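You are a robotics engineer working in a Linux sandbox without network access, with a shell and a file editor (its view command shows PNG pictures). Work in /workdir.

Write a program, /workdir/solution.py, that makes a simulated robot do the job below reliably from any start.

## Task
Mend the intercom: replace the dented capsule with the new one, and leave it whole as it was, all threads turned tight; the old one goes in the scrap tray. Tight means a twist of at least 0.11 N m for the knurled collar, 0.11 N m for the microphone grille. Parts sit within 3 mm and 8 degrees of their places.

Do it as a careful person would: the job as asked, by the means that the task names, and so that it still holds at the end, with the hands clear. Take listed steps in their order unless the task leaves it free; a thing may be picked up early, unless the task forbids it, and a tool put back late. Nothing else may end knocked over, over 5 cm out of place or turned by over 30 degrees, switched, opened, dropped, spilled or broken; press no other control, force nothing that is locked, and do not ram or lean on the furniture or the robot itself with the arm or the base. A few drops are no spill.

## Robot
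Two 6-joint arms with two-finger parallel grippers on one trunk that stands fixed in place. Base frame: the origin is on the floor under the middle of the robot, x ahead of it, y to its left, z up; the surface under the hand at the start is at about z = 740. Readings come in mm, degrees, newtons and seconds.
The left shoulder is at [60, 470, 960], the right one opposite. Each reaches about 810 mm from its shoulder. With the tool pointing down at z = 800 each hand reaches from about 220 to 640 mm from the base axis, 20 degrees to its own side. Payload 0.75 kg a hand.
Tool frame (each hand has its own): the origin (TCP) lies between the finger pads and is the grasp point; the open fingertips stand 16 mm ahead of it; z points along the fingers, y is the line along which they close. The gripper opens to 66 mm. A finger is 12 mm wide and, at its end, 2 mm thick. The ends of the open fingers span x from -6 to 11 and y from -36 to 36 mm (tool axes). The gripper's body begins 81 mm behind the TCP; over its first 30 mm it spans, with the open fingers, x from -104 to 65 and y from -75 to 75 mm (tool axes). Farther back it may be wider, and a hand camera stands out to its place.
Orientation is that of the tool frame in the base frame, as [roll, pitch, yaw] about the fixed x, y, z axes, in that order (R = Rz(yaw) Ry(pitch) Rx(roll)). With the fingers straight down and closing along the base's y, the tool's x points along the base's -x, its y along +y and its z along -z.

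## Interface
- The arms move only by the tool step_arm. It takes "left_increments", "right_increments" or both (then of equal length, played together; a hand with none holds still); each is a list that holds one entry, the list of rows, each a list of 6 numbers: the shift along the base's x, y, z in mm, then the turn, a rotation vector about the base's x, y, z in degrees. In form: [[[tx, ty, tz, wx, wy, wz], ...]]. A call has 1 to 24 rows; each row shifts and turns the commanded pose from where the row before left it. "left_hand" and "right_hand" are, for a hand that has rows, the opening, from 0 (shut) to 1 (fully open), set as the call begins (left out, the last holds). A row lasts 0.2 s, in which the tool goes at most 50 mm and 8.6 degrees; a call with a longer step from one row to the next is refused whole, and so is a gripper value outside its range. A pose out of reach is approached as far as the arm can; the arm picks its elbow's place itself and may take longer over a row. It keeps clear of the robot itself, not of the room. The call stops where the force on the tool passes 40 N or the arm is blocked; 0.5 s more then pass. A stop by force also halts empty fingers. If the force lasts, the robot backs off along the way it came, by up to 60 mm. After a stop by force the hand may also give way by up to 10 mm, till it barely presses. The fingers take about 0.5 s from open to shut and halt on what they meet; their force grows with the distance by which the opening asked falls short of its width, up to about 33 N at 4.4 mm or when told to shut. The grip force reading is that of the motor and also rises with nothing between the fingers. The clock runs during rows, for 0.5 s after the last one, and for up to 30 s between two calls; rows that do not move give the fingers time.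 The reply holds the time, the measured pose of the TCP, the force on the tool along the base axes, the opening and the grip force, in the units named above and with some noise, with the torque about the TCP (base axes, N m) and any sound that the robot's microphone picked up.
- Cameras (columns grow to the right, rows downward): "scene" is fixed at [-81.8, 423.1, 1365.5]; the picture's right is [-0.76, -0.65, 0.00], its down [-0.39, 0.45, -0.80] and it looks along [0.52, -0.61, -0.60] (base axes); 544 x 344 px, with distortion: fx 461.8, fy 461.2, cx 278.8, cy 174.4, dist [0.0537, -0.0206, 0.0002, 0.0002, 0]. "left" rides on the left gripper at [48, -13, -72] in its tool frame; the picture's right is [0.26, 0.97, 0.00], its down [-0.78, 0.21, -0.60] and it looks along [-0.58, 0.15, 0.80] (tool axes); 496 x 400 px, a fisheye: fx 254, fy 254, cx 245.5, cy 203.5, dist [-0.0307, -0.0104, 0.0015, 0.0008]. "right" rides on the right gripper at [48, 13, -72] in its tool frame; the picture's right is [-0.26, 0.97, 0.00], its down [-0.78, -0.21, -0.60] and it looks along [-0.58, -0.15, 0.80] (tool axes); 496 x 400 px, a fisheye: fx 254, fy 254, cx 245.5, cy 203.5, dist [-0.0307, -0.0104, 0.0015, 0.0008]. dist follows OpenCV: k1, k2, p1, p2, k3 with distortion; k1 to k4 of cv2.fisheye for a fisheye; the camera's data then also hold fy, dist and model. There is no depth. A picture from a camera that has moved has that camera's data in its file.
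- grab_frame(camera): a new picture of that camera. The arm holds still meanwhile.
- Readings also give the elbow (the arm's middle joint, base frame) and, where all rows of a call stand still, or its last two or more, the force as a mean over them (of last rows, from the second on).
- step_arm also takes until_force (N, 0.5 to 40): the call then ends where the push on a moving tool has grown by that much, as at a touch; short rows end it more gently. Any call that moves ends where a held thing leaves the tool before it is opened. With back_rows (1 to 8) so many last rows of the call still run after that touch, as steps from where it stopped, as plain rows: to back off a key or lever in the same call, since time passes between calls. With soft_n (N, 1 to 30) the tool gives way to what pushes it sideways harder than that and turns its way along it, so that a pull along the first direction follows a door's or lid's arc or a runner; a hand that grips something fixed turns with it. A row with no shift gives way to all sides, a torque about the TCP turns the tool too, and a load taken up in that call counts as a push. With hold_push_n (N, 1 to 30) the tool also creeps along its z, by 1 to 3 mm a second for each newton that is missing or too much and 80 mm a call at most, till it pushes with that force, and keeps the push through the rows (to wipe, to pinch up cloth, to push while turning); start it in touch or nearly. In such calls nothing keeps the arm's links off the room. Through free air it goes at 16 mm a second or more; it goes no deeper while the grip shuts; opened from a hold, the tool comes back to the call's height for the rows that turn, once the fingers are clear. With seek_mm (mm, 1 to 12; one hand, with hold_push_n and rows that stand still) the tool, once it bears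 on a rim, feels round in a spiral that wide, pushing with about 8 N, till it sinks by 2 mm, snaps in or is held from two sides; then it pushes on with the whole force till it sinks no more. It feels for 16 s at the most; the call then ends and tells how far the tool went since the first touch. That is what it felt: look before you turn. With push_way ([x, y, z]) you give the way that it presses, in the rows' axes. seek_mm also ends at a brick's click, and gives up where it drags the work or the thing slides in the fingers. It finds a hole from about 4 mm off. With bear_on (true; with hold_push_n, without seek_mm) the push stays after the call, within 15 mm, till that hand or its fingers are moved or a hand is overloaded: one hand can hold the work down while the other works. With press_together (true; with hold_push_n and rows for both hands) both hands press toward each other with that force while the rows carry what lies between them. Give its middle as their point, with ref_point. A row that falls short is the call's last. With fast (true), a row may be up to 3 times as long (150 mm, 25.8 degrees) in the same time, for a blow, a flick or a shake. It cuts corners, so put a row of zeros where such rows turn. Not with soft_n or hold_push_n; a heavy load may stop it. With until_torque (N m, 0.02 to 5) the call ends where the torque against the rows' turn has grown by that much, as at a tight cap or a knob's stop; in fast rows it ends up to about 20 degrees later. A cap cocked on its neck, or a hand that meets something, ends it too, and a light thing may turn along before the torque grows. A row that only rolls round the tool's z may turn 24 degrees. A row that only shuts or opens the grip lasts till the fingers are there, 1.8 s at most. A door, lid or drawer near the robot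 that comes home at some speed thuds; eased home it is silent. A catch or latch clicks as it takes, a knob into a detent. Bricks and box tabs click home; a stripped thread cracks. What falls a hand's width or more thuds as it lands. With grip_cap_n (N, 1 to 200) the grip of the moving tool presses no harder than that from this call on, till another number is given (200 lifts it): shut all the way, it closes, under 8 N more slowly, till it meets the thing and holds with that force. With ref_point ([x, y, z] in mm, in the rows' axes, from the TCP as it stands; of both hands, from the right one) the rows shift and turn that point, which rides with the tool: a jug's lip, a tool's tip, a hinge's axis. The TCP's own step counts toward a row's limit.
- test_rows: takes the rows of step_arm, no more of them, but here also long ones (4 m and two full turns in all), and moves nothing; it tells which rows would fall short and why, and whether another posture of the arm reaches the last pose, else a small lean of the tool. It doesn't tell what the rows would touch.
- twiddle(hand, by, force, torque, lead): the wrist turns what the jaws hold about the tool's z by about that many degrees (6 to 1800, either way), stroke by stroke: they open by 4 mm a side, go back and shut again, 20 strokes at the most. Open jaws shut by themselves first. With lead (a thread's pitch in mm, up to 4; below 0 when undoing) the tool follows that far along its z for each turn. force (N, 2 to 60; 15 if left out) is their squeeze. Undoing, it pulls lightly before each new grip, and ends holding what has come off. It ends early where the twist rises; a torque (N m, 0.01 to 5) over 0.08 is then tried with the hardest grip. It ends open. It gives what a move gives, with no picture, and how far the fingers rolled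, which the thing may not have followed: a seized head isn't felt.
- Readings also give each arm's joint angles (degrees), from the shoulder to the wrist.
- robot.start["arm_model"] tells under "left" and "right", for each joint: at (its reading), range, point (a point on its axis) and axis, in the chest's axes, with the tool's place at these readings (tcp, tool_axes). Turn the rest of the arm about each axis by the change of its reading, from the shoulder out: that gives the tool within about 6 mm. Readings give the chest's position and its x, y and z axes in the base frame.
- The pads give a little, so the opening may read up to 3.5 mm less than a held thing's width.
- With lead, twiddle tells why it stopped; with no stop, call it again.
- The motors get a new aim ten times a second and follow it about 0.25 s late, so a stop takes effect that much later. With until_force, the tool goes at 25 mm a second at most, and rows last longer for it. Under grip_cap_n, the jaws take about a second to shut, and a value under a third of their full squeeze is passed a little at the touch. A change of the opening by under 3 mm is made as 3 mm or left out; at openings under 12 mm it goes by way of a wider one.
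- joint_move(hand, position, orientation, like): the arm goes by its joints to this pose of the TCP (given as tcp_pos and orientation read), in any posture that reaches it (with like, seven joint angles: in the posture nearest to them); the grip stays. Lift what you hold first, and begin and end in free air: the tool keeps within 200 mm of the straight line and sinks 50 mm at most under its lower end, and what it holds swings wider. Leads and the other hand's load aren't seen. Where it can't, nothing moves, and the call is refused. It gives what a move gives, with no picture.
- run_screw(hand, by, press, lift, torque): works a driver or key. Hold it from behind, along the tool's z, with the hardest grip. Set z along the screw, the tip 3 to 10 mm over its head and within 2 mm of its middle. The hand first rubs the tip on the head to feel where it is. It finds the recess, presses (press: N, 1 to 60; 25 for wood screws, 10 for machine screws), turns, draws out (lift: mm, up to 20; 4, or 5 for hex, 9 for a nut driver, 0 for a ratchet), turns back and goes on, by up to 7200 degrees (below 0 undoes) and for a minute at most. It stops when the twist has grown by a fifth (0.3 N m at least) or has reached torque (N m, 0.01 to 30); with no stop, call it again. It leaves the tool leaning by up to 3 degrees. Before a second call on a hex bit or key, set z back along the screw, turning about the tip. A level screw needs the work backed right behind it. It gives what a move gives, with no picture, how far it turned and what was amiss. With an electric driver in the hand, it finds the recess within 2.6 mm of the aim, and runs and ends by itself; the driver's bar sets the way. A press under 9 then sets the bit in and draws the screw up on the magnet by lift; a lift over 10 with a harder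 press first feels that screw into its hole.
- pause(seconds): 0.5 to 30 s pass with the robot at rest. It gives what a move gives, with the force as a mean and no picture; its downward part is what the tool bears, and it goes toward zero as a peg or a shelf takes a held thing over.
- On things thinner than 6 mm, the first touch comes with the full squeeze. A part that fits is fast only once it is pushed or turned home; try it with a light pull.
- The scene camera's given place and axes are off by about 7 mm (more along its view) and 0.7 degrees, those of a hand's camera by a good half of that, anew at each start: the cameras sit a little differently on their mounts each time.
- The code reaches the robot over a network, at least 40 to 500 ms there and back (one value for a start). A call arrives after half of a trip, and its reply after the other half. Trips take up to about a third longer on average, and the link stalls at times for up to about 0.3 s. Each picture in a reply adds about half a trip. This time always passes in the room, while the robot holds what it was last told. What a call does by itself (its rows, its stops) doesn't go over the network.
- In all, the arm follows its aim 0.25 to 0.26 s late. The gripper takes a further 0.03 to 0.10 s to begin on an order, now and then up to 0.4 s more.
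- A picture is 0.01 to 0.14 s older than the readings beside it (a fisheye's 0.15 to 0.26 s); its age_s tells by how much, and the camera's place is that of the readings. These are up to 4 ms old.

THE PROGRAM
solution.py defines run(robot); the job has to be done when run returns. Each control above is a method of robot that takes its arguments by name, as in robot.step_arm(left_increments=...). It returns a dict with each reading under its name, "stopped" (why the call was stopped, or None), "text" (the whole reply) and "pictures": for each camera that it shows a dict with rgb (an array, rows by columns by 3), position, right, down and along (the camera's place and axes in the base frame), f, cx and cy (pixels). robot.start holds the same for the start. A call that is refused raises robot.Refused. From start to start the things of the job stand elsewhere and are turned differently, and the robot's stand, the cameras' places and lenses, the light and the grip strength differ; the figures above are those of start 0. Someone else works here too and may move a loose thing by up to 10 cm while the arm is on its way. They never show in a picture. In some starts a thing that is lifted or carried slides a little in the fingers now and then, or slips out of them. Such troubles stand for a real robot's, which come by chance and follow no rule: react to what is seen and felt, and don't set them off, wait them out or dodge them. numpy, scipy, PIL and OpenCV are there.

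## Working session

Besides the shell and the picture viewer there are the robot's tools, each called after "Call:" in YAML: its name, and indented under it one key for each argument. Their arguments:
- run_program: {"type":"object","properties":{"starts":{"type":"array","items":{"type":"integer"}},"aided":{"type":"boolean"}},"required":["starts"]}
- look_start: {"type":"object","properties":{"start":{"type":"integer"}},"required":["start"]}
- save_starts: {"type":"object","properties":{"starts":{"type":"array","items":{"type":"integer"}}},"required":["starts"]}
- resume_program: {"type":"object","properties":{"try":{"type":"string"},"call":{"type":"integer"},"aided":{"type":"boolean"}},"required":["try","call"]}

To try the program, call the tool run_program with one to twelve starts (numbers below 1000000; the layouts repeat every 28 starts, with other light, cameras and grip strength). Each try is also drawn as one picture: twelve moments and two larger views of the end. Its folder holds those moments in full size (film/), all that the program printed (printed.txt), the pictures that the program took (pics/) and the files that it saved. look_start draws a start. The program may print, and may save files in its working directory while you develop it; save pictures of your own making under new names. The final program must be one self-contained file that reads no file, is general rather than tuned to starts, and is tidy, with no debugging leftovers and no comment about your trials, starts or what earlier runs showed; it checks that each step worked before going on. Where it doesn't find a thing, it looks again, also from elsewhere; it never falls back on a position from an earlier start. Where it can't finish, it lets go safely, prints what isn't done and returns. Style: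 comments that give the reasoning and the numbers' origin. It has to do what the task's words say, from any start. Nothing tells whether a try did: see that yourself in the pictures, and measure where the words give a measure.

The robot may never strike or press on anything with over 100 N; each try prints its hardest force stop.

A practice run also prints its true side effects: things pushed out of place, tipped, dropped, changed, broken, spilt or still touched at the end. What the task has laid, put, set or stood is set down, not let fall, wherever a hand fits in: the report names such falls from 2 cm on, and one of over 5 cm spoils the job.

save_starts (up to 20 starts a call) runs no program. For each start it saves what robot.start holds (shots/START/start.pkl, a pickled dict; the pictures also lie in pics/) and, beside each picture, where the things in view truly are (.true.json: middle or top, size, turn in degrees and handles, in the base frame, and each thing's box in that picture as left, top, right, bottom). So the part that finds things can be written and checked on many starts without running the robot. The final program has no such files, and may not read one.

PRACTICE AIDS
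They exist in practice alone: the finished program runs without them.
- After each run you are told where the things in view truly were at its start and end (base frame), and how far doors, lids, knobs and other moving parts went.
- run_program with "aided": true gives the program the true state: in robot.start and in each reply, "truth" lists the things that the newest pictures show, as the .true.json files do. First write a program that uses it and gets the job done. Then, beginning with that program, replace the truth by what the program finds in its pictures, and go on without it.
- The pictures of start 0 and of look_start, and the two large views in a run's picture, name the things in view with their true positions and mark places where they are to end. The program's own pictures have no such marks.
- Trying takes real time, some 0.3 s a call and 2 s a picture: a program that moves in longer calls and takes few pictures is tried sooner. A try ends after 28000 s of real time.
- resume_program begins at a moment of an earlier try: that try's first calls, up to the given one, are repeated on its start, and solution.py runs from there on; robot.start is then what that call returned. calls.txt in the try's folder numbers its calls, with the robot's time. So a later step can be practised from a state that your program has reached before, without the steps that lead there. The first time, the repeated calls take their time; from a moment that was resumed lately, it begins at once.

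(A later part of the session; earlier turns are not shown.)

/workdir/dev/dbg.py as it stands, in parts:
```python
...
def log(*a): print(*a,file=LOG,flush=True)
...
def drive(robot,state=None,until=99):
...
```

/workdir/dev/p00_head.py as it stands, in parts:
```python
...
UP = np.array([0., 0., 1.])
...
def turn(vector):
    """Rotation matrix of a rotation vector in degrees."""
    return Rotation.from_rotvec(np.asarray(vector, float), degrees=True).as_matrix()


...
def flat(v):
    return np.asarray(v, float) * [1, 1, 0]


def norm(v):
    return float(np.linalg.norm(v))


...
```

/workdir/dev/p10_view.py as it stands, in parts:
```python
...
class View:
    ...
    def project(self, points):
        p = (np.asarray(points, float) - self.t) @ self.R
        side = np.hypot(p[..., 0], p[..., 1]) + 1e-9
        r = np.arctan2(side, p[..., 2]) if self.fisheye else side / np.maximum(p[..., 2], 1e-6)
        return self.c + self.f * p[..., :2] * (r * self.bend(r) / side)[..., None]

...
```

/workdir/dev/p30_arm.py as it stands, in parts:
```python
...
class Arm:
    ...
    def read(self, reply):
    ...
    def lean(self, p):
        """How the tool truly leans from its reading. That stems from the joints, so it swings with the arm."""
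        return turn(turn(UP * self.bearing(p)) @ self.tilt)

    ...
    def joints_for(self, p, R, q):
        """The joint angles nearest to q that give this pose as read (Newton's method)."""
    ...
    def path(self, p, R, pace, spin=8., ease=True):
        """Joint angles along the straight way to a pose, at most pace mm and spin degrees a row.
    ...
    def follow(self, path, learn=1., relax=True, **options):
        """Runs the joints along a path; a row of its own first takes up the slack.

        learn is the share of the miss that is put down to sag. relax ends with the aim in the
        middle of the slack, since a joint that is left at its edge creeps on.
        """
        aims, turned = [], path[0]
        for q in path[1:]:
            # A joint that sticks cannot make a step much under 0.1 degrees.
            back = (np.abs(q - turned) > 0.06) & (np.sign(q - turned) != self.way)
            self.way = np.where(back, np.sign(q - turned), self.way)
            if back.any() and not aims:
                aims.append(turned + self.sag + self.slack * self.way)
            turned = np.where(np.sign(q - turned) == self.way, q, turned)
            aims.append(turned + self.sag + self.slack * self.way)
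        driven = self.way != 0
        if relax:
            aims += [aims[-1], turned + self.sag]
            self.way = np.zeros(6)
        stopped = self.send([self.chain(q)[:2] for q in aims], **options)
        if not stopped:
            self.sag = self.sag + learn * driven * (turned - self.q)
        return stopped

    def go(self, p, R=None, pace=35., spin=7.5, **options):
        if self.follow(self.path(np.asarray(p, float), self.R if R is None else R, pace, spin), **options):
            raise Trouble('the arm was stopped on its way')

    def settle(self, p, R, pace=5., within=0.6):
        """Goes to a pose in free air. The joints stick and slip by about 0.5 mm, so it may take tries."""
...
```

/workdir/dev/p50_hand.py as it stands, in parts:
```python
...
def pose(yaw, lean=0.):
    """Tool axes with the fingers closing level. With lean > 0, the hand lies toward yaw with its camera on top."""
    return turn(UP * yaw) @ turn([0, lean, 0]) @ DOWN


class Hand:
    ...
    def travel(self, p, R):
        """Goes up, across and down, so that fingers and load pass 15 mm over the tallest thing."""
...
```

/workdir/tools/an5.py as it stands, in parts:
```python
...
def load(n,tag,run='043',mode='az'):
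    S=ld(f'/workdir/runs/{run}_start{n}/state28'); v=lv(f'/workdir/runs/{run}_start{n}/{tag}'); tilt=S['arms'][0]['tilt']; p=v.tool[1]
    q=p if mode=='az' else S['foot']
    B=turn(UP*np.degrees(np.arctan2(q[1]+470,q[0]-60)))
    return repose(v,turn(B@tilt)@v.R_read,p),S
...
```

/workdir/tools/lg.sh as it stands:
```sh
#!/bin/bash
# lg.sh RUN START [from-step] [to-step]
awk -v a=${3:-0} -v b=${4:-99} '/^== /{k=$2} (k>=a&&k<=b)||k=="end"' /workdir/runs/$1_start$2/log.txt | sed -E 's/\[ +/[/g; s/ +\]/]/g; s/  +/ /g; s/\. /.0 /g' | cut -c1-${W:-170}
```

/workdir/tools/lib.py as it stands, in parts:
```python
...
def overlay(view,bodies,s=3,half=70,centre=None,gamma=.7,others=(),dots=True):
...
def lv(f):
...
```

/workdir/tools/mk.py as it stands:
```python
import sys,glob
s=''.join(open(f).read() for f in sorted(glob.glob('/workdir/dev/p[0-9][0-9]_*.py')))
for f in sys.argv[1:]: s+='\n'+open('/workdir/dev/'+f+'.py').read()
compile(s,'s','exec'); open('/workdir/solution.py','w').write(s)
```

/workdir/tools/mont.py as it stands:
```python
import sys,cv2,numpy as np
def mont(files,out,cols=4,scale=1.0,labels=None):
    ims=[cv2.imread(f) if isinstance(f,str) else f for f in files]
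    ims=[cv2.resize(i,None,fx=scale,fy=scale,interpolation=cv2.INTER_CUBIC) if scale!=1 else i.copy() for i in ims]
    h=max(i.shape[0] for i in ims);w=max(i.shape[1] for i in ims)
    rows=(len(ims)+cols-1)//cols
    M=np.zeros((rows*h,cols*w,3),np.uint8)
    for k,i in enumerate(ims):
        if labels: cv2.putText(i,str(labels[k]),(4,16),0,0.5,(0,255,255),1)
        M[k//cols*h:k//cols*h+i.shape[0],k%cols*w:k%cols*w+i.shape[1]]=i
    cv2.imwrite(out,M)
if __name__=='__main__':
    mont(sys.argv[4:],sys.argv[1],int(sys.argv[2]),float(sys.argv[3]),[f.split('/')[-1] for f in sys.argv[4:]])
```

```bash
cd /workdir && tools/lg.sh 045 0
```

```text
== 0 survey the table call 0 t 0 [interco 346 -49 778 y-62 t0]
 21 see mic [341.3 -51.3 738.3] d [2.6 -0.3 1.6] tilt [-0.1 1.5] 0.90 0.84
 23 see mic [347.1 -50.8 738.3] d [0.4 -0.3 0.2] tilt [0.2 -0.1] 0.89 0.83
 25 see mic [347.0 -51.6 738.3] d [0.2 -0.3 0.] tilt [0.0 0.] 0.87 0.84
 tilt [-1.2 -0.7 -1.1] slack [0.04, 1.01, 0.17, 0.17, 0.22, 0.22] foot [347.1 -51.6 738.3] tray (array([440.0 , 125.0 , 750.3]), 66) home -152.13205726396203
== 1 find the new capsule call 26 t 43 [interco 346 -49 778 y-62 t0]
 31 located new capsule [436.8 -286.1 760.3] [0.1 -0.1] 0.69 [new cap 436 -285 763 y-135 t0]
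== 2 take off the grille call 31 t 52 [interco 346 -49 778 y-62 t0]
 36 see mic [346.4 -51.6 738.5] d [-0.7 0.4 0.2] tilt [-0.1 0.] 0.89 0.84
 38 see mic [346.6 -52.6 738.5] d [0.3 -0.9 -0.1] tilt [-0.2 0.] 0.90 0.81
 41 see mic [346.4 -52.6 738.7] d [-0.1 -0.0 0.3] tilt [-0.2 0.1] 0.89 0.82
 43 shut grille [-0.3 -0.0 38.6] w 49.0 p [346.9 -52.4 839.4] q [1.3 67.2 157.6]
 44 push -10.0 False [347.4 -52.7 839.2] F [0.6 1.7 16.7]
 49 let go grille [346.5 -52.6 800.8] [0.1 -0.1]
 60 see mic [346.8 -52.7 739.2] d [0.1 -0.1 0.5] tilt [-0.2 -0.1] 0.88 0.82
 62 shut grille [-0.4 -0.0 38.3] w 47.8 p [347.2 -52.1 839.6] q [1.3 67.1 157.9]
 66 let go grille [347.1 -52.1 802.2] [-0.0 -0.1]
 73 see mic [346.7 -53.0 740.3] d [-0.2 -0.1 1.] tilt [-0.3 -0.1] 0.82 0.79
 75 shut grille [0.3 0.0 38.5] w 49.0 p [346.5 -52.4 840.9] q [1.4 67.5 158.1]
 84 feel False 841.3->849.1 of 850.3 0.0/-3 -0.7/-4 -1.1/-6 -1.0/-5 -1.1/-6 -1.5/-5 -1.2/-5 lat [-0.4 -0.3]
 86 held grille [0.0 -0.0 38.8] -0.0 w 49.0 [microph 346 -49 891 y169 t1]
 86 see mic [346.2 -51.5 739.2] d [0.2 0.4 -1.1] tilt [0.2 0.3] 0.95 0.64
 choose 7 [380.0 -170.0 777.1] yaw 13 lean 0
 91 held grille [0.0 -0.0 38.9] -0.0 w 49.0 [microph 378 -169 787 y-31 t1]
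 99 feel True 785.5->778.4 of 769.3 -2.4/0 -2.0/0 -2.2/1 -0.9/1 0.3/5 lat [2.0 1.5]
 102 let go grille [382.4 -168.0 739.5] [0.2 -0.2]
== 3 take off the pop filter call 102 t 174 [interco 346 -49 778 y-62 t0]
 107 see mic [346.6 -51.2 738.2] d [0.1 0.8 -0.9] tilt [-0.0 0.1] 0.88 0.79
 109 see mic [347.2 -51.7 738.3] d [0.4 -0.6 0.1] tilt [0.0 -0.1] 0.92 0.79
 112 see mic [347.2 -51.9 738.1] d [-0.1 -0.1 -0.3] tilt [0.0 -0.1] 0.91 0.78
 114 shut pop fi [3.0 0.0 22.8] w 33.5 p [348.4 -49.4 849.1] q [1.3 69.1 -1.9]
 121 feel False 849.1->857.3 of 858.1 -1.1/-5 -0.4/-4 0.3/-5 -0.5/-4 -0.1/-4 -1.0/-4 -0.8/-4 lat [-0.6 -0.3]
 123 held pop fi [1.7 -0.0 23.6] 0.2 w 33.5 [pop fil 346 -48 861 y-61 t4]
 123 see mic [347.0 -51.7 738.3] d [0.1 -0.1 0.2] tilt [0.2 -0.] 0.91 0.67
 choose 6 [291.6 -170.2 761.9] yaw -7 lean -0
 127 held pop fi [1.4 -0.0 23.6] 0.2 w 33.5 [pop fil 286 -169 769 y-121 t3]
 135 feel False 768.0->759.2 of 758.9 -0.5/2 -0.4/3 -0.3/4 0.2/4 0.5/6 1.4/7 0.3/6 lat [1.6 0.3]
 138 let go pop fi [291.9 -169.7 735.6] [0.1 -0.]
== 4 take off the knurled collar call 138 t 227 [interco 346 -49 778 y-62 t0]
 143 see mic [346.2 -52.1 738.3] d [-0.6 -0.0 -0.] tilt [-0.1 0.1] 0.77 0.73
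 146 see mic [346.7 -52.7 738.4] d [0.4 -0.2 0.2] tilt [-0.4 0.] 0.78 0.72
 148 see mic [347.0 -52.9 738.8] d [0.3 -0.2 0.4] tilt [-0.4 0.1] 0.78 0.71
 152 see mic [346.9 -52.9 738.6] d [-0.1 -0.0 -0.2] tilt [-0.3 0.] 0.78 0.71
 155 see mic [346.9 -52.9 738.5] d [0.0 0.0 -0.1] tilt [-0.3 0.] 0.78 0.72
 157 shut knurle [0.1 0.0 21.] w 35.2 p [346.7 -52.5 827.5] q [1.4 65.5 157.8]
 158 push -10.0 False [347.2 -52.6 827.2] F [1.4 2.1 18.]
 163 let go knurle [346.2 -52.8 804.1] [-0.3 0.]
 170 see mic [346.5 -52.9 738.8] d [-0.5 -0.2 0.3] tilt [-0.2 -0.] 0.76 0.71
 172 shut knurle [-0.3 -0.0 19.3] w 35.2 p [346.7 -52.3 826.2] q [1.4 65.4 158.2]
 176 let go knurle [346.9 -52.6 807.4] [-0.0 -0.1]
 179 see mic [346.8 -52.8 738.8] d [0.1 -0.6 0.] tilt [0.2 -0.1] 0.70 0.70
 181 shut knurle [-0.6 -0.0 20.1] w 34.9 p [347.0 -52.2 826.9] q [1.3 65.6 159.7]
 190 feel False 827.2->835.4 of 836.2 0.2/-4 0.0/-4 -0.8/-4 -1.3/-6 -1.0/-4 -1.1/-3 -0.8/-4 lat [-0.4 0.3]
 192 held knurle [-0.4 0.0 18.3] 0.1 w 34.8 [knurled 345 -51 862 y161 t0]
 192 see mic [346.1 -52.1 738.8] d [-0.5 0.4 -0.] tilt [0.4 -0.] 0.81 0.76
 choose 0 [319.7 -260.3 756.6] yaw 39 lean -0
 197 held knurle [-0.6 -0.0 18.7] 0.1 w 34.8 [knurled 318 -259 766 y-13 t1]
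 204 feel True 764.6->759.2 of 749.0 0.2/3 0.3/3 -0.3/2 0.4/4 1.7/10 lat [0.5 -0.8]
 207 let go knurle [321.0 -261.1 740.5] [0.1 0.]
== 5 take off the dented capsule call 207 t 339 [interco 346 -49 778 y-61 t0]
 212 see mic [346.5 -51.6 738.4] d [0.7 1.2 -0.3] tilt [0.0 0.2] 0.83 0.81
 214 see mic [346.9 -51.8 738.7] d [0.1 -0.4 0.3] tilt [0.1 -0.] 0.80 0.76
 217 see mic [347.2 -52.2 738.5] d [0.3 -0.2 -0.2] tilt [-0.0 -0.] 0.81 0.76
 219 shut dented+shock [4.0 0.0 31.4] w 18.5 p [348.9 -48.7 839.4] q [1.3 68.2 -2.2]
 >> 227 step_arm heard: pop
 235 feel False 841.9->851.5 of 850.9 2.7/-4 2.4/-4 2.0/-3 2.4/-3 1.5/-3 0.6/-5 0.6/-5 lat [-1.0 -0.5]
 237 held dented+shock [3.7 0.0 32.6] -0.0 w 18.5 [dented 345 -49 842 y-59 t1]
 237 see mic [347.0 -51.8 738.4] d [0.1 0.1 -0.1] tilt [0.2 0.2] 0.93 0.86
 choose 0 [383.5 -348.7 771.] yaw 21 lean 0
 241 held dented+shock [3.8 0.0 34.9] 3.3 w 18.5 [dented 378 -349 772 y-93 t2]
 248 feel True 780.7->773.4 of 765.6 0.2/3 -0.4/3 -0.3/4 -0.0/1 -0.3/3 0.9/7 lat [-0.6 -0.3]
 251 let go dented+shock [379.5 -350.6 738.5] [-1.3 2.9]
== 6 put on the new capsule call 251 t 402 [interco 346 -49 778 y-61 t0]
 choose 0 [439.5 -284.8 772.8] yaw 26 lean 0
 256 see new ca [437.5 -286.2 746.2] d [0.7 -0.2 1.4] tilt [0.3 -0.3] 0.79 0.75
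 258 see new ca [438.4 -286.6 746.8] d [0.9 -0.5 0.6] tilt [0.4 -0.3] 0.79 0.79
 261 see new ca [438.0 -286.7 747.1] d [-0.4 -0.3 0.3] tilt [0.8 -0.2] 0.77 0.77
 263 shut new ca [3.0 0.0 27.9] w 18.2 p [441.5 -285.9 775.5] q [1.5 46.8 -3.2]
 265 held new ca [3.4 -0.0 28.4] -0.6 w 18.2 [new cap 437 -287 797 y-136 t1]
 269 held new ca [4.3 -0.0 27.9] 1.1 w 18.2 [new cap 347 -49 860 y-107 t0]
 269 see mic [346.9 -51.6 738.4] d [-0.1 0.3 0.] tilt [0.2 0.2] 0.85 0.81
 272 held new ca [4.4 -0.0 27.7] 1.1 w 18.2 [new cap 346 -49 842 y-107 t1]
 272 see mic [347.2 -52.1 738.5] d [-0.0 -0.6 0.1] tilt [0.2 -0.1] 0.92 0.85
 282 held new ca [4.4 -0.0 27.7] 1.1 w 18.2 [new cap 346 -50 835 y-107 t1]
 282 see mic [347.3 -52.1 738.5] d [0.1 0.1 0.] tilt [0.2 -0.] 0.95 0.86
 288 held new ca [4.4 -0.0 27.7] 1.1 w 18.2 [new cap 347 -50 834 y-108 t1]
 288 see mic [347.1 -52.0 738.6] d [-0.1 0.2 0.1] tilt [0.1 0.1] 0.95 0.86
 297 feel True 845.2->835.8 of 829.4 -1.5/1 -1.8/2 -1.1/2 0.2/2 0.6/5 2.4/8 lat [0.2 0.6]
 short 0.4
 298 push -10.0 False [349.7 -48.6 835.5] F [2.5 4.1 15.7]
 299 push -14.0 False [350.0 -48.6 835.2] F [-0.6 -0.3 19.1]
 >> 300 step_arm heard: snap
 300 push -18.0 False [349.8 -48.8 834.1] F [1.4 2.8 22.3]
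 304 let go new ca [347.3 -51.8 806.4] [0.1 -0.3]
== 7 put on the shock ring call 304 t 477 [interco 346 -49 778 y-61 t0]
 choose 0 [384.1 -348.9 765.] yaw 20 lean 0
 308 see dented+shock [379.5 -350.2 738.8] d [-0.2 0.3 0.3] tilt [-1.0 2.6] 0.78 0.78
 310 see dented+shock [379.9 -350.5 739.5] d [0.2 -0.5 0.7] tilt [-0.6 2.] 0.78 0.77
 320 see dented+shock [380.0 -350.7 739.9] d [-0.0 -0.3 0.4] tilt [-0.4 1.8] 0.74 0.77
 331 see dented+shock [380.1 -350.3 740.] d [0.1 0.3 0.2] tilt [0.0 1.7] 0.72 0.77
 342 see dented+shock [380.0 -350.4 740.] d [-0.1 -0.2 -0.] tilt [0.3 1.8] 0.74 0.77
 344 shut shock [3.1 -0.0 14.5] w 26.2 p [383.3 -349.2 763.8] q [2.2 36.0 -3.5]
 346 held shock [3.8 -0.0 13.8] 1.3 w 26.2 [shock r 380 -349 786 y-93 t1]
 350 held shock [3.8 -0.0 13.7] 1.3 w 26.2 [shock r 345 -47 869 y-59 t2]
 350 see mic [346.8 -51.7 738.3] d [-0.1 0.7 -0.3] tilt [-0.2 0.2] 0.87 0.67
 352 held shock [3.9 -0.0 13.6] 1.3 w 26.2 [shock r 347 -49 851 y-59 t2]
 352 see mic [346.7 -51.9 738.4] d [-0.2 -0.2 0.1] tilt [-0.1 0.2] 0.83 0.68
 359 held shock [3.8 -0.0 13.8] 1.3 w 26.2 [shock r 346 -48 846 y-59 t2]
 359 see mic [347.1 -52.1 738.6] d [0.5 -0.3 0.2] tilt [-0.1 0.2] 0.79 0.73
 362 held shock [3.8 -0.0 13.8] 1.3 w 26.2 [shock r 347 -49 847 y-59 t2]
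 362 see mic [347.0 -51.8 738.6] d [0.0 0.1 -0.] tilt [0.0 0.2] 0.81 0.71
 368 feel True 856.0->846.6 of 828.0 -2.2/2 -0.9/3 -0.6/3 0.5/4 0.8/4 1.8/6 lat [0.1 0.9]
 short 16.1
 371 held shock [4.7 0.0 13.8] 19.5 w 25.9 [shock r 346 -49 870 y-62 t18]
 371 see mic [346.7 -51.9 738.2] d [-0.4 0.3 -0.4] tilt [-0.2 0.2] 0.83 0.72
 375 held shock [4.7 -0.0 13.9] 20.0 w 25.9 [shock r 345 -48 854 y-62 t3]
 375 see mic [349.8 -53.5 738.3] d [2.1 -1.2 0.1] tilt [-0.5 -0.4] 0.83 0.63
 386 held shock [4.6 -0.0 14.] 19.8 w 25.9 [shock r 347 -48 850 y-63 t4]
 386 see mic [349.8 -53.8 738.1] d [0.1 -0.2 -0.2] tilt [-0.5 -0.4] 0.81 0.65
 397 held shock [4.9 0.0 13.3] 20.1 w 25.9 [shock r 346 -47 849 y-63 t4]
 397 see mic [350.3 -53.1 738.2] d [0.3 0.5 0.1] tilt [-0.4 -0.5] 0.83 0.68
 >> 416 step_arm stopped in row 2 (right hand): the held thing left the tool; the commanded pose is now the measured one
 416 feel True 856.6->834.1 of 827.9 -0.5/5 0.5/5 -0.3/6 0.6/7 1.3/8 1.2/7 0.6/5 0.9/6 -1.4/0 lat [0.3 0.6]
 short 3.7
 419 let go shock [349.8 -51.9 819.9] [-0.3 0.1]
== 8 scrap the dented capsule call 419 t 643 [interco 346 -49 778 y-61 t0]
 choose 0 [383.7 -349.0 772.5] yaw 20 lean 0
 423 see dented [383.0 -349.2 738.8] d [3.0 1.1 -1.2] tilt [0.3 0.3] 0.77 0.79
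 426 see dented [382.3 -349.6 739.1] d [-0.5 -0.3 0.3] tilt [0.1 0.6] 0.70 0.75
 437 see dented [382.8 -349.8 739.5] d [0.5 -0.2 0.4] tilt [0.2 0.6] 0.68 0.73
 448 see dented [382.6 -349.7 739.3] d [-0.2 0.2 -0.2] tilt [0.1 0.6] 0.65 0.72
 456 see dented [382.9 -349.9 739.1] d [0.2 -0.2 -0.1] tilt [-0.0 0.5] 0.68 0.74
 458 shut dented [3.5 -0.0 30.9] w 18.5 p [385.7 -348.7 770.3] q [2.1 37.4 -3.8]
 460 held dented [4.2 -0.0 31.2] 0.3 w 18.5 [dented 382 -349 786 y-93 t0]
 choose 39 [436.8 120.0 774.7] yaw 57 lean -35
 choose 40 [446.0 114.0 773.8] yaw 57 lean -40
 468 held dented [3.6 -0.0 32.4] 0.3 w 18.2 [dented 445 124 797 y-44 t40]
 485 feel True 791.6->771.0 of 758.3 -0.8/3 -1.4/3 0.4/2 1.5/3 -3.2/3 -1.8/3 0.1/3 1.2/4 2.5/5 lat [2.0 -1.1]
 488 let go dented [458.1 127.9 744.] [33.3 -22.3]
== 9 put on the collar call 488 t 742 [interco 346 -49 778 y-61 t0]
 choose 0 [321.0 -261.1 760.5] yaw 39 lean 0
 493 see knurle [321.6 -260.1 740.2] d [0.6 1.0 -0.2] tilt [0.0 -0.2] 0.82 0.78
 495 see knurle [321.3 -261.0 740.2] d [-0.4 -0.9 -0.] tilt [0.1 -0.4] 0.79 0.76
 506 see knurle [321.5 -261.0 740.3] d [0.1 -0.0 0.1] tilt [0.1 -0.6] 0.80 0.76
 517 see knurle [321.3 -261.1 740.3] d [-0.2 -0.1 0.] tilt [-0.0 -0.7] 0.76 0.74
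 528 see knurle [321.4 -261.2 740.2] d [0.1 -0.1 -0.2] tilt [-0.1 -0.7] 0.80 0.76
 530 shut knurle [1.8 0.0 22.8] w 34.9 p [322.8 -260.5 763.] q [2.0 33.8 -3.9]
 532 held knurle [1.8 -0.0 22.9] -0.0 w 34.9 [knurled 322 -258 780 y-14 t0]
 536 held knurle [1.9 -0.0 22.9] -0.0 w 34.9 [knurled 350 -48 873 y1 t0]
 536 see mic [346.3 -51.2 738.5] d [-2.6 1.5 0.2] tilt [-0.1 0.3] 0.85 0.69
 538 held knurle [1.9 -0.0 22.8] -0.0 w 34.9 [knurled 347 -48 861 y2 t1]
 538 see mic [346.5 -51.9 738.5] d [-0.0 -1.1 0.] tilt [0.2 0.2] 0.85 0.80
 543 held knurle [1.8 -0.0 22.9] -0.0 w 34.9 [knurled 346 -49 854 y1 t0]
 543 see mic [346.6 -52.0 738.7] d [-0.0 -0.2 0.2] tilt [0.2 0.1] 0.85 0.71
 554 held knurle [1.8 -0.0 22.9] -0.0 w 34.9 [knurled 346 -51 853 y1 t1]
 554 see mic [346.6 -51.6 738.5] d [-0.1 0.5 -0.2] tilt [0.2 0.] 0.85 0.70
 574 feel True 864.9->831.4 of 823.4 -0.3/2 0.3/2 -0.8/2 -0.7/1 0.4/2 -0.1/2 -1.0/2 -0.5/2 0.1/9 lat [0.1 -0.5]
 short 2.0
 577 let go knurle [346.9 -52.5 808.5] [-0.2 0.]
== 10 tighten the collar call 577 t 869 [interco 346 -49 778 y-61 t0]
 582 see mic [346.3 -51.7 738.7] d [-0.5 0.2 0.2] tilt [-0.1 -0.1] 0.74 0.61
 586 see mic [346.6 -52.8 738.5] d [0.3 -0.9 -0.1] tilt [-0.1 -0.1] 0.70 0.67
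 595 see mic [346.5 -52.6 738.6] d [-0.2 0.2 0.1] tilt [-0.2 -0.2] 0.67 0.70
 597 shut knurle [-0.4 0.0 20.1] w 34.6 p [347.0 -52.4 826.7] q [1.4 65.5 -162.3]
 598 push -8.0 False [347.4 -52.6 826.5] F [0.4 1.6 13.8]
 622 let go knurle [347.0 -53.1 803.5] [-0.5 -0.8]
 629 see mic [346.3 -53.2 739.1] d [-0.1 -0.5 0.5] tilt [-0.3 -0.1] 0.72 0.73
 631 shut knurle [0.0 0.0 18.8] w 34.2 p [346.7 -52.5 827.4] q [1.3 65.8 -162.2]
 632 push -8.0 False [347.1 -52.6 827.3] F [-0.6 -0.6 15.3]
 656 let go knurle [347.2 -53.1 806.2] [-0.9 -0.9]
 665 see mic [346.5 -52.8 738.8] d [0.6 0.4 -0.3] tilt [-0.3 0.1] 0.74 0.72
 672 see mic [346.7 -52.9 738.8] d [0.2 -0.1 0.] tilt [-0.2 0.1] 0.75 0.73
 675 see mic [346.5 -52.7 738.7] d [-0.3 0.2 -0.1] tilt [-0.2 0.1] 0.76 0.72
 677 shut knurle [-0.1 0.0 20.6] w 34.4 p [347.0 -52.4 827.5] q [1.2 65.5 -162.]
 678 push -8.0 False [347.3 -52.6 827.3] F [1.9 3.3 15.1]
 696 let go knurle [347.4 -52.5 806.3] [1.1 -0.3]
 twist 51 7 10 10 7 8 11 0 3 0 -1 3 8 2 9 10 0 4 -1 6 5 6 7 8 9 10 9 6 8 0 0 1 4 -3 2 6 5 6 6 9 9 11 7 9 8 5 4 10 19 20* 24 23*
== 11 put on the pop filter call 696 t 1013 [interco 346 -49 778 y-61 t0]
 choose 5 [294.7 -170.9 757.6] yaw -23 lean 0
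 702 see pop fi [297.4 -174.6 721.3] d [5.5 -5.0 -14.3] tilt [0.1 -0.] 0.78 0.88
 707 see pop fi [296.5 -174.9 730.9] d [-0.9 -0.2 9.6] tilt [0.0 0.1] 0.51 0.71
 718 see pop fi [291.5 -170.1 739.8] d [-5.0 4.8 8.9] tilt [-0.1 -0.2] 0.88 0.90
 724 see pop fi [291.1 -170.3 739.6] d [-0.4 -0.1 -0.2] tilt [-0.2 -0.1] 0.90 0.92
 726 shut pop fi [3.0 -0.0 21.2] w 31.1 p [293.5 -172.2 761.] q [1.8 39.4 71.4]
 728 held pop fi [2.0 -0.0 22.5] -0.2 w 31.1 [pop fil 289 -167 780 y-120 t0]
 732 held pop fi [1.8 0.0 26.2] -0.2 w 31.1 [pop fil 346 -50 877 y-41 t2]
 732 see mic [346.8 -51.4 739.] d [1.8 2.5 0.3] tilt [-1.0 1.1] 0.85 0.65
 734 held pop fi [1.7 -0.0 26.5] -0.2 w 31.1 [pop fil 347 -47 860 y-41 t2]
 734 see mic [346.7 -51.8 738.6] d [-1.5 -2.3 -0.4] tilt [0.2 0.1] 0.87 0.62
 742 held pop fi [1.7 0.0 26.3] -0.2 w 31.1 [pop fil 345 -50 855 y-41 t2]
 742 see mic [346.9 -51.8 738.6] d [0.3 -0.1 0.] tilt [0.2 0.2] 0.92 0.73
 746 held pop fi [1.4 -0.0 26.8] -0.2 w 31.1 [pop fil 346 -51 857 y-41 t2]
 746 see mic [346.7 -51.9 738.] d [-0.5 0.1 -0.6] tilt [0.1 -0.] 0.91 0.72
 763 feel False 867.4->850.9 of 850.3 0.4/2 0.0/3 0.6/2 -0.7/3 0.2/2 0.0/3 0.2/3 0.3/2 0.6/3 lat [0.7 0.6]
 short -1.9
 766 let go pop fi [347.4 -51.4 824.1] [0.1 -0.]
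== 12 put on the grille call 766 t 1117 [interco 346 -49 778 y-61 t0]
 choose 7 [382.3 -168.1 777.5] yaw -62 lean 0
 770 see grille [381.6 -167.4 739.8] d [-0.7 0.8 0.4] tilt [-0.1 -0.1] 0.78 0.80
 772 see grille [382.4 -168.2 739.7] d [0.6 -0.6 -0.2] tilt [-0.3 -0.4] 0.76 0.77
 778 see grille [382.4 -168.3 739.6] d [-0.1 -0.0 -0.1] tilt [-0.5 -0.6] 0.81 0.81
 780 shut grille [0.3 0.0 37.8] w 47.5 p [382.9 -167.9 777.8] q [1.4 49.3 102.8]
 782 held grille [0.1 -0.0 38.2] -0.6 w 47.5 [microph 383 -163 801 y-31 t0]
 786 held grille [0.1 -0.0 38.3] -0.6 w 47.5 [microph 346 -50 905 y86 t0]
 786 see mic [346.1 -51.5 738.5] d [1.0 0.0 0.5] tilt [0.3 0.9] 0.91 0.66
 790 held grille [0.3 -0.0 38.2] -0.6 w 47.5 [microph 347 -50 888 y86 t1]
 790 see mic [346.4 -51.3 738.3] d [-0.8 0.4 -0.2] tilt [0.2 0.3] 0.93 0.59
 796 held grille [0.3 -0.0 38.2] -0.6 w 47.5 [microph 347 -50 882 y86 t1]
 796 see mic [346.3 -51.5 738.7] d [-0.1 -0.1 0.4] tilt [0.1 0.3] 0.96 0.84
 799 held grille [0.3 -0.0 38.2] -0.6 w 47.5 [microph 346 -49 882 y86 t0]
 799 see mic [346.6 -51.3 738.3] d [0.2 -0.0 -0.4] tilt [0.2 0.2] 0.95 0.84
 825 feel True 889.4->840.4 of 832.5 -2.9/2 -2.7/2 -2.3/3 -2.0/2 -2.0/1 -1.8/1 -1.5/2 -2.2/1 -1.9/7 lat [-0.1 -0.4]
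 short 1.9
 828 let go grille [346.8 -52.2 802.2] [-0.3 0.3]
== 13 tighten the grille call 828 t 1205 [interco 346 -49 778 y-61 t0]
 833 see mic [346.3 -51.6 740.2] d [-0.6 0.1 1.9] tilt [0.0 0.] 0.79 0.80
 836 see mic [346.2 -52.6 740.5] d [-0.0 -0.4 0.4] tilt [-0.3 0.1] 0.74 0.78
 840 see mic [346.4 -52.8 740.5] d [0.1 -0.1 -0.1] tilt [-0.4 0.] 0.79 0.80
 842 shut grille [-0.6 0.0 38.7] w 48.6 p [347.2 -52.1 841.4] q [1.2 67.5 -162.]
 843 push -8.0 False [347.3 -52.1 841.3] F [1.8 1.8 11.6]
 867 let go grille [347.1 -52.2 797.8] [-0.6 -0.9]
 875 see mic [346.1 -52.6 739.6] d [-0.3 -0.0 -0.8] tilt [-0.3 0.] 0.84 0.82
 878 see mic [346.2 -52.9 739.5] d [0.1 -0.2 -0.1] tilt [-0.3 0.] 0.81 0.81
 880 shut grille [0.7 0.0 37.3] w 47.6 p [346.0 -52.5 839.1] q [1.4 67.2 -162.]
 881 push -8.0 False [346.5 -52.8 839.1] F [1.9 2.9 13.1]
 916 let go grille [347.2 -52.8 798.7] [-0.6 -0.9]
 921 see mic [346.1 -52.6 738.6] d [0.0 0.1 -0.9] tilt [-0.2 0.] 0.88 0.83
 923 shut grille [-0.4 0.0 38.9] w 47.5 p [346.6 -52.3 840.] q [1.4 67.3 -162.1]
 924 push -8.0 False [346.6 -52.6 840.1] F [0.9 2.0 12.6]
 942 let go grille [346.3 -52.0 800.7] [1.0 -0.1]
 twist 54 3 6 3 6 6 4 1 3 5 4 1 -1 3 1 2 8 0 7 -2 2 3 8 4 6 12 9* 9 11 9* 4 5 7 -1 5 1 6 6 -1 4 7 -1 8 7 3 5 6 5 8 4 8 16 18* 16 21*
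== end 943 1335.4 [interco 346 -49 778 y-61 t0] [new cap 346 -49 825 y-107 t0] [microph 346 -49 831 y96 t0] [dented 433 109 756 y-32 t98] [scrap t 438 122 751 y-115 t0] [
```

```bash
cd /workdir && cat >> tools/lib.py <<'E'
def crops(run,start,tags,half=80,s=2,cols=6,dz=25):
    ims=[]
    for t in tags:
        v=lv(f'/workdir/runs/{run}_start{start}/{t}'); v.hidden[:]=False
        ims.append(overlay(v,[],s,half,centre=v.project(v.tool[1]+v.tool[0][:,2]*dz),gamma=.6))
    mont(ims,'/workdir/pics/m1.png',cols,labels=list(tags))
E
cat > tools/cr.py <<'E'
from lib import *
import sys
a=sys.argv; 
if os.path.exists('/workdir/pics/m1.png'): os.remove('/workdir/pics/m1.png')
crops(a[1],a[2],a[3].split(','),*[int(x) for x in a[4:]])
E
cd tools && python3 cr.py 045 0 342,346,362,371,397,538,728,746 70 2 4; python3 - <<'E'
import pickle
for t in (423,493,536,538,543):
    d=pickle.load(open(f'/workdir/runs/045_start0/{t}.view','rb')); print(t,[(x['name'],x['centre'],x.get('tilt'),x.get('size'),x.get('foot_top_z')) for x in d['truth'] if 'ring' in x['name']])
E
```

```text
423 []
493 []
536 [('shock ring', [346.0, -49.0, 821.0], 0, [26.0, 26.0, 6.0], [818.0, 824.0])]
538 [('shock ring', [346.0, -49.0, 821.0], 0, [26.0, 26.0, 6.0], [818.0, 824.0])]
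543 [('shock ring', [346.0, -49.0, 821.0], 0, [26.0, 26.0, 6.0], [818.0, 824.0])]
```

View /workdir/pics/m1.png

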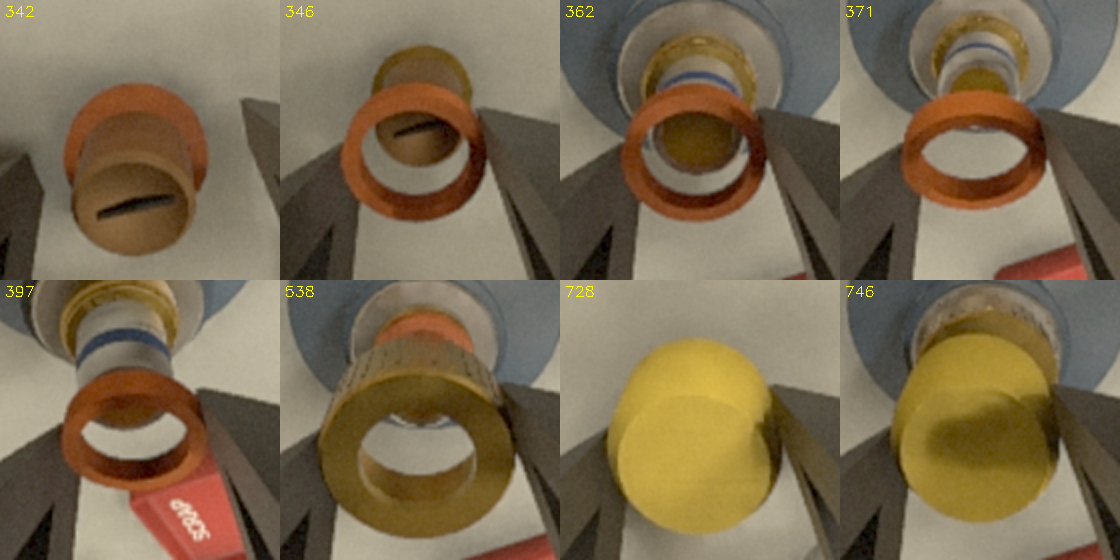

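```bash
cd /workdir && python3 - <<'E'
p='dev/p30_arm.py'; s=open(p).read()
s=s.replace('''        if not stopped:
            self.sag = self.sag + learn * driven * (turned - self.q)
''','''        if not stopped:
            miss = learn * np.abs(way) * (turned - self.q)
            # After a long way the sag is new; after a short one, only the lead for that direction was off.
            change = np.maximum(miss * way / 2, -self.slack) * (np.abs(path[-1] - path[0]).max() < 4)
            self.sag, self.slack = self.sag + miss - change * way, self.slack + change
''').replace("        driven = self.way != 0\n","        way = self.way\n")
open(p,'w').write(s)
E
cat > dev/b1.py <<'E'
def run(robot):
    job=drive(robot,until=1); a=job.arm; rng=np.random.default_rng(1)
    for r in (335,430,530):
        c=flat(a.shoulder)+turn(UP*-3)[:,0]*r+UP*790; R=pose(-3); job.travel(c+UP*40,R); a.go(c,R,pace=10)
        for learn in (.5,.8):
            out=[]
            for k in range(5):
                p=c+rng.uniform(-2,2,3); E=[]
                for i in range(4):
                    a.go(p,R,5,learn=learn); m=a.p-p; E.append(f'{norm(m[:2])*10:.0f}/{m[2]*10:.0f}')
                out.append(' '.join(E))
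            log(r,learn,' | '.join(out),np.round(a.slack,2).tolist())
        for learn in (0,.3,.6):
            a.go(c+UP*12,R,5); a.settle(c+UP*12,R); q=a.q; E=[]
            for z in np.arange(10.5,-10,-1.5):
                p=c+UP*z; q,b=a.joints_for(p,a.lean(p).T@R,q),q; a.follow(np.linspace(b,q,3),learn=learn,relax=False); m=a.p-p; E.append(f'{m[0]*10:.0f},{m[1]*10:.0f},{m[2]*10:.0f}')
            log('  desc',learn,' '.join(E))
E
python3 tools/mk.py dbg b1
```

```text
(no output)
```

Call:
run_program:
  starts: [0,3,7]

```text
start 0: the program ran to its end; ended at 418 s after 307 calls; force stops 0; side effects: none; picture: runs/046_start0/film.png
truly, at the start (base frame, mm): intercom microphone middle [346.0, -49.0, 778.0], turned -62.0 degrees; new capsule middle [436.0, -285.0, 763.0], turned -135.0 degrees; microphone grille middle [346.0, -49.0, 831.0], turned -62.0 degrees; scrap tray top [438.0, 122.0, 744.0], turned -115.0 degrees; capsule board middle [421.0, -257.0, 748.0], turned -81.0 degrees; scrap tray middle [438.0, 122.0, 751.0], turned -115.0 degrees; intercom leaflet middle [638.0, -56.0, 873.0], turned -92.0 degrees
truly, at the end (base frame, mm): intercom microphone middle [346.0, -49.0, 778.0], turned -62.0 degrees; new capsule middle [436.0, -285.0, 763.0], turned -135.0 degrees; microphone grille middle [346.0, -49.0, 831.0], turned -62.0 degrees; scrap tray top [438.0, 122.0, 744.0], turned -115.0 degrees; capsule board middle [421.0, -257.0, 748.0], turned -81.0 degrees; intercom leaflet middle [638.0, -56.0, 873.0], turned -92.0 degrees
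done 27 42

start 3: the program ran to its end; ended at 462 s after 326 calls; force stops 0; side effects: none; picture: runs/046_start3/film.png
truly, at the start (base frame, mm): intercom microphone middle [353.0, -125.0, 778.0], turned -112.0 degrees; new capsule middle [449.0, -303.0, 763.0], turned 119.0 degrees; microphone grille middle [353.0, -125.0, 831.0], turned -112.0 degrees; scrap tray top [433.0, 108.0, 744.0], turned -87.0 degrees; scrap tray middle [433.0, 108.0, 751.0], turned -87.0 degrees; capsule board middle [406.0, -295.0, 748.0], turned -64.0 degrees; intercom leaflet middle [621.0, -153.0, 873.0], turned -86.0 degrees
truly, at the end (base frame, mm): intercom microphone middle [353.0, -125.0, 778.0], turned -112.0 degrees; new capsule middle [449.0, -303.0, 763.0], turned 119.0 degrees; microphone grille middle [353.0, -125.0, 831.0], turned -112.0 degrees; scrap tray top [433.0, 108.0, 744.0], turned -87.0 degrees; capsule board middle [406.0, -295.0, 748.0], turned -64.0 degrees; intercom leaflet middle [621.0, -153.0, 873.0], turned -86.0 degrees; t-shirt middle [548.0, 355.0, 751.0], its own corners (two of the hem, then the upper outer ends) [[705.0, 400.0, 749.0], [705.0, 308.0, 750.0], [603.0, 255.0, 750.0], [603.0, 456.0, 750.0]], the middle of its top edge [731.0, 355.0, 742.0], 29% lying open
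done 27 44

start 7: the program ran to its end; ended at 431 s after 314 calls; force stops 0; side effects: none; picture: runs/046_start7/film.png
truly, at the start (base frame, mm): intercom microphone middle [272.0, -240.0, 778.0], turned -37.0 degrees; new capsule middle [396.0, -342.0, 763.0], turned -15.0 degrees; microphone grille middle [272.0, -240.0, 831.0], turned -37.0 degrees; scrap tray top [376.0, -3.0, 744.0], turned -93.0 degrees; scrap tray middle [376.0, -3.0, 751.0], turned -93.0 degrees; capsule board middle [426.0, -342.0, 748.0], turned -87.0 degrees; intercom leaflet middle [613.0, -152.0, 873.0], turned -95.0 degrees
truly, at the end (base frame, mm): intercom microphone middle [272.0, -240.0, 778.0], turned -37.0 degrees; new capsule middle [396.0, -342.0, 763.0], turned -15.0 degrees; microphone grille middle [272.0, -240.0, 831.0], turned -37.0 degrees; scrap tray top [376.0, -3.0, 744.0], turned -93.0 degrees; capsule board middle [426.0, -342.0, 748.0], turned -87.0 degrees; intercom leaflet middle [613.0, -152.0, 873.0], turned -95.0 degrees; t-shirt middle [548.0, 305.0, 751.0], its own corners (two of the hem, then the upper outer ends) [[705.0, 350.0, 749.0], [705.0, 258.0, 750.0], [603.0, 205.0, 750.0], [603.0, 406.0, 750.0]], the middle of its top edge [731.0, 305.0, 742.0], 29% lying open
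done 27 43
```

```bash
cd /workdir && for n in 0 3 7; do tail -n 15 runs/046_start$n/log.txt | cut -c1-220; done
```

```text
335 0.5 11/1 6/-2 5/-3 8/-1 | 18/-2 9/1 7/-1 4/1 | 18/20 9/1 8/1 10/1 | 17/5 28/-8 7/-4 17/2 | 8/15 6/4 5/-1 4/-1 [0.11, 0.75, 0.36, 0.23, 0.07, 0.19]
335 0.8 12/7 7/2 14/-13 13/5 | 8/3 16/4 10/-8 14/-4 | 13/3 4/4 6/4 10/5 | 14/7 11/-10 14/6 3/4 | 9/-2 11/3 7/-1 6/-3 [0.03, 0.68, 0.44, 0.02, 0.0, 0.09]
  desc 0 1,-1,-1 -9,-2,-2 -5,-2,0 -2,-1,-1 1,-3,6 2,-2,0 -0,-1,-4 -1,-2,-6 8,-3,7 8,-1,5 8,-1,4 15,2,5 19,2,7 19,3,7
  desc 0.3 4,0,-6 8,-1,-1 8,1,4 -5,1,1 -13,3,1 12,-1,8 21,-4,10 9,-1,-2 -2,-1,-1 -6,0,-10 20,1,4 29,-2,16 22,4,5 18,6,5
  desc 0.6 -10,3,-13 -9,3,1 -7,3,0 -5,-5,-6 -8,5,1 -10,3,0 -14,3,-10 -17,2,-4 -21,2,-11 12,-2,1 21,-2,14 13,-10,4 -1,0,-11 -1,0,2
430 0.5 15/-26 14/-25 20/-10 2/-5 | 16/-13 16/-4 2/2 2/3 | 4/-7 6/-0 6/4 6/-8 | 7/-3 6/-1 5/1 4/2 | 11/9 12/0 8/1 4/0 [0.14, 0.67, 0.4, 0.08, 0.35, 0.22]
430 0.8 7/4 7/-4 3/-5 10/6 | 3/-2 9/-1 16/2 2/4 | 7/18 14/4 15/4 9/-2 | 8/-3 6/-2 12/1 11/-0 | 13/-7 3/-4 4/7 9/8 [0.09, 0.72, 0.41, 0.13, 0.11, 0.09]
  desc 0 1,-4,0 -5,-4,-1 -6,-4,-3 -5,-5,-5 -9,-2,-10 -5,-2,-8 -5,-4,0 -4,-3,-2 -2,-4,-2 8,-5,10 1,-4,4 7,-5,0 1,-2,6 1,-3,-7
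  desc 0.3 -20,-2,-15 -22,2,-10 -31,2,-25 -15,0,-11 -11,1,-1 -9,0,-3 -14,4,-6 -11,4,-2 -10,2,-3 -8,8,-10 16,5,-3 25,4,10 20,6,6 -1,6,-8
  desc 0.6 -2,2,4 -8,3,-2 11,0,9 18,-7,11 20,-9,9 19,-9,10 16,-7,1 30,1,18 22,9,13 17,-1,15 6,2,7 12,-8,-2 33,-1,10 39,-2,25
530 0.5 4/-9 4/-7 7/-6 5/5 | 12/19 5/-24 9/-20 3/-20 | 18/-33 6/-12 3/10 2/-12 | 6/31 5/3 9/8 6/-12 | 9/-5 3/-3 3/-2 5/-1 [0.13, 0.9, 0.39, 0.08, 0.04, 0.27]
530 0.8 14/-20 6/15 17/-13 16/9 | 8/4 5/-7 5/-13 8/-9 | 4/20 8/4 16/4 8/-1 | 13/-6 4/2 3/4 11/7 | 20/5 7/-11 7/-4 16/14 [0.13, 0.89, 0.29, 0.12, 0.18, 0.07]
  desc 0 -1,3,3 -10,3,-13 0,0,-5 1,0,-4 1,-1,-2 -3,0,-2 -10,-1,-14 0,-1,-5 -6,-1,-17 -3,-4,-19 -2,0,-11 -8,-2,-17 -11,-1,-27 -14,-2,-31
  desc 0.3 -12,-2,-14 -4,-3,0 15,-4,13 22,-5,13 20,-5,25 17,-5,16 8,-4,8 -22,-3,-28 -25,-2,-24 -26,-2,-19 -15,-2,-6 2,-4,9 3,-4,2 7,-4,13
  desc 0.6 6,-3,7 -2,-5,-6 0,-5,7 0,-5,-1 -6,-5,-9 -11,-5,-6 -17,-2,-12 2,-5,-3 2,-6,-5 0,-4,-3 3,-5,0 10,-6,14 10,-6,9 -21,-3,-29
335 0.5 27/2 27/7 9/10 5/3 | 24/-8 8/-3 16/5 3/1 | 10/0 11/8 8/-10 6/8 | 5/-8 15/3 18/-7 10/0 | 18/5 12/10 11/7 6/4 [0.17, 0.64, 0.39, 0.11, 0.28, 0.19]
335 0.8 13/-2 9/-1 30/12 5/1 | 9/4 7/4 1/-4 1/-4 | 12/7 7/4 22/2 13/1 | 12/4 12/9 6/0 13/-6 | 10/-4 6/-3 14/1 7/1 [0.14, 0.65, 0.33, 0.0, 0.0, 0.0]
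  desc 0 -14,2,3 -10,-2,4 -34,-4,-10 -31,-3,-10 -33,-2,-14 -33,-2,-18 -27,-2,-14 -31,0,-22 -26,-3,-20 -20,-2,-28 -15,-2,-17 -16,-1,-16 -21,-1,-27 -9,0,-22
  desc 0.3 12,-2,5 1,-1,0 -10,-1,-13 -12,-2,-11 -8,2,-7 21,-9,7 22,1,13 24,0,11 28,2,5 26,2,7 17,-1,3 14,0,11 14,0,15 13,0,8
  desc 0.6 4,-5,-14 6,7,-8 -5,6,-1 -25,-8,-8 -14,1,-9 -18,0,-4 -12,-2,-1 -12,-3,-11 19,0,3 14,1,7 19,3,10 7,5,11 -2,2,2 16,-1,-3
430 0.5 8/8 9/-2 15/-1 19/-12 | 28/-17 6/-6 6/-3 3/-3 | 17/-6 8/-12 9/-5 2/-5 | 8/-10 11/5 7/-1 6/1 | 13/16 1/2 5/2 1/-1 [0.17, 0.73, 0.34, 0.01, 0.1, 0.05]
430 0.8 3/-1 5/-4 6/7 4/-1 | 5/-6 20/2 10/-9 4/-8 | 10/3 9/4 9/5 5/1 | 15/-16 4/1 6/-0 4/2 | 17/1 9/-3 3/-11 3/-1 [0.1, 0.77, 0.42, 0.11, 0.04, 0.06]
  desc 0 2,-4,12 -4,-1,4 1,1,4 -4,-1,-7 -3,1,5 -0,4,-9 -1,2,-12 -2,9,-6 -7,8,-8 -6,6,-7 -1,7,-11 -7,10,-20 -2,8,-13 -1,6,-8
  desc 0.3 7,-3,0 -0,-4,-1 28,-1,14 32,0,26 35,-1,23 18,2,11 1,0,-3 5,0,4 -0,0,1 2,2,6 21,2,9 22,3,12 10,4,1 23,2,17
  desc 0.6 -9,6,-1 3,4,-10 4,2,2 -11,5,-7 -14,2,-9 -11,-3,-8 -8,-3,-2 -9,-3,8 24,-13,16 9,-8,-5 -6,5,-6 -25,8,-17 -14,1,-5 11,2,10
530 0.5 35/-57 23/-26 18/-23 12/-13 | 8/17 12/10 5/8 7/11 | 7/-25 7/-1 6/-3 16/4 | 12/2 21/-13 24/-7 23/19 | 16/-4 15/14 16/-6 29/20 [0.16, 0.98, 0.52, 0.09, 0.28, 0.04]
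530 0.8 12/10 16/5 10/9 9/-15 | 14/15 5/-8 17/21 7/-8 | 15/-12 9/16 20/-31 7/2 | 11/23 3/11 10/-0 10/2 | 41/6 11/-14 7/-20 4/-21 [0.14, 0.99, 0.38, 0.09, 0.1, 0.04]
  desc 0 -11,-1,-7 -18,-1,-6 -23,-2,-15 -20,0,-19 -20,0,-11 -16,0,-13 -16,-2,-12 -17,-2,-14 -24,-1,-33 -27,-2,-30 -26,-2,-30 -23,-1,-28 -23,-2,-22 -20,-2,-29
  desc 0.3 -15,2,-12 -21,3,-19 -35,5,-48 -26,5,-35 -20,5,-17 1,5,-4 4,5,3 0,7,-9 0,7,5 0,6,-3 5,5,11 9,0,14 4,1,8 3,2,3
  desc 0.6 -3,-1,4 -3,0,6 -9,0,-14 3,3,0 24,5,7 13,6,6 11,4,1 5,7,3 14,5,9 6,-11,6 1,-10,-3 11,-5,6 11,-4,11 -1,4,6
335 0.5 8/5 10/6 3/-1 33/14 | 32/7 19/-6 11/4 11/2 | 4/-8 15/-9 11/6 6/2 | 2/-4 3/0 6/1 3/0 | 8/6 7/3 11/-5 6/-4 [0.09, 0.62, 0.41, 0.09, 0.23, 0.1]
335 0.8 10/-7 11/2 18/-5 21/4 | 6/-5 4/-1 5/-1 5/-0 | 7/-5 4/-3 3/14 11/-11 | 25/-2 4/2 13/2 30/-14 | 12/3 2/-1 11/-4 5/18 [0.17, 0.55, 0.35, 0.0, 0.07, 0.06]
  desc 0 -3,2,-2 9,3,8 12,6,11 11,5,10 15,-2,14 23,1,14 22,1,17 24,3,16 26,1,18 28,2,20 27,2,19 28,-1,16 30,0,25 25,-1,13
  desc 0.3 -3,9,1 -9,12,-6 -14,11,-14 -15,10,-4 6,7,5 -1,4,7 -6,5,-6 -8,-2,-6 -4,-3,-3 -2,-1,0 -5,-1,-7 -2,-4,-2 -2,-3,-5 3,-6,6
  desc 0.6 -14,-4,-2 13,-2,5 8,-1,-4 5,-3,4 4,-5,1 7,-4,3 11,-5,10 16,-5,7 15,-6,8 13,-6,-5 18,-7,9 21,-7,12 27,-7,14 25,-6,16
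430 0.5 5/-9 2/-7 3/-2 3/-1 | 20/-11 18/-6 4/6 3/2 | 14/4 18/9 2/6 2/3 | 8/4 2/5 6/6 5/7 | 8/2 7/9 3/-1 1/1 [0.14, 0.8, 0.46, 0.11, 0.2, 0.25]
430 0.8 2/8 18/-5 6/2 6/3 | 18/10 13/3 10/2 10/14 | 13/-5 7/-5 20/11 1/-2 | 9/-8 16/8 16/-12 4/-10 | 1/1 7/5 2/-3 13/-3 [0.16, 0.82, 0.44, 0.2, 0.03, 0.09]
  desc 0 8,-3,-8 13,-4,7 11,-4,-1 18,-4,9 18,-5,9 22,-5,8 25,-6,9 28,-8,12 29,-6,7 37,-7,22 41,-6,24 41,-6,33 35,-8,28 40,-6,32
  desc 0.3 8,-6,2 -6,-2,-9 -1,-3,2 -5,-3,-2 1,-5,12 -1,-2,-1 -3,-4,-3 -5,-3,-7 -11,-5,-7 9,0,5 15,0,1 10,1,11 6,-1,12 -6,-12,-1
  desc 0.6 4,5,-7 14,10,2 13,17,14 -9,4,-11 8,0,-1 2,-3,1 1,-2,8 10,-1,3 41,-2,18 28,-2,15 24,-4,19 22,-2,20 21,-3,24 25,-1,17
530 0.5 12/-15 7/-2 12/16 17/-15 | 7/-11 8/-9 6/-4 6/-9 | 6/6 7/8 10/7 6/6 | 9/10 10/-6 13/5 6/6 | 19/2 6/3 3/4 4/11 [0.17, 0.92, 0.27, 0.12, 0.15, 0.12]
530 0.8 7/-16 14/10 9/0 23/-28 | 6/-1 5/2 8/2 6/5 | 9/7 3/6 8/5 2/-0 | 9/8 2/3 8/-20 21/22 | 5/0 18/-6 18/-14 6/0 [0.18, 0.91, 0.09, 0.26, 0.18, 0.07]
  desc 0 14,0,17 17,0,21 18,0,14 21,1,12 14,3,5 15,3,0 14,6,2 16,5,4 15,6,7 14,6,12 16,4,10 20,8,13 20,7,10 21,7,13
  desc 0.3 16,-4,5 7,2,-4 0,3,-14 7,1,-3 5,2,3 -8,1,-15 -9,3,-9 -16,3,-12 -21,2,-14 -25,3,-24 -11,-1,-18 -5,-3,-6 33,-2,4 19,1,-3
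  desc 0.6 1,3,12 -3,2,7 -12,2,-9 -3,-1,-1 8,-3,-6 4,-1,4 5,-1,9 36,1,20 37,0,32 20,0,17 15,1,24 4,0,1 3,2,-15 17,-2,-4
```

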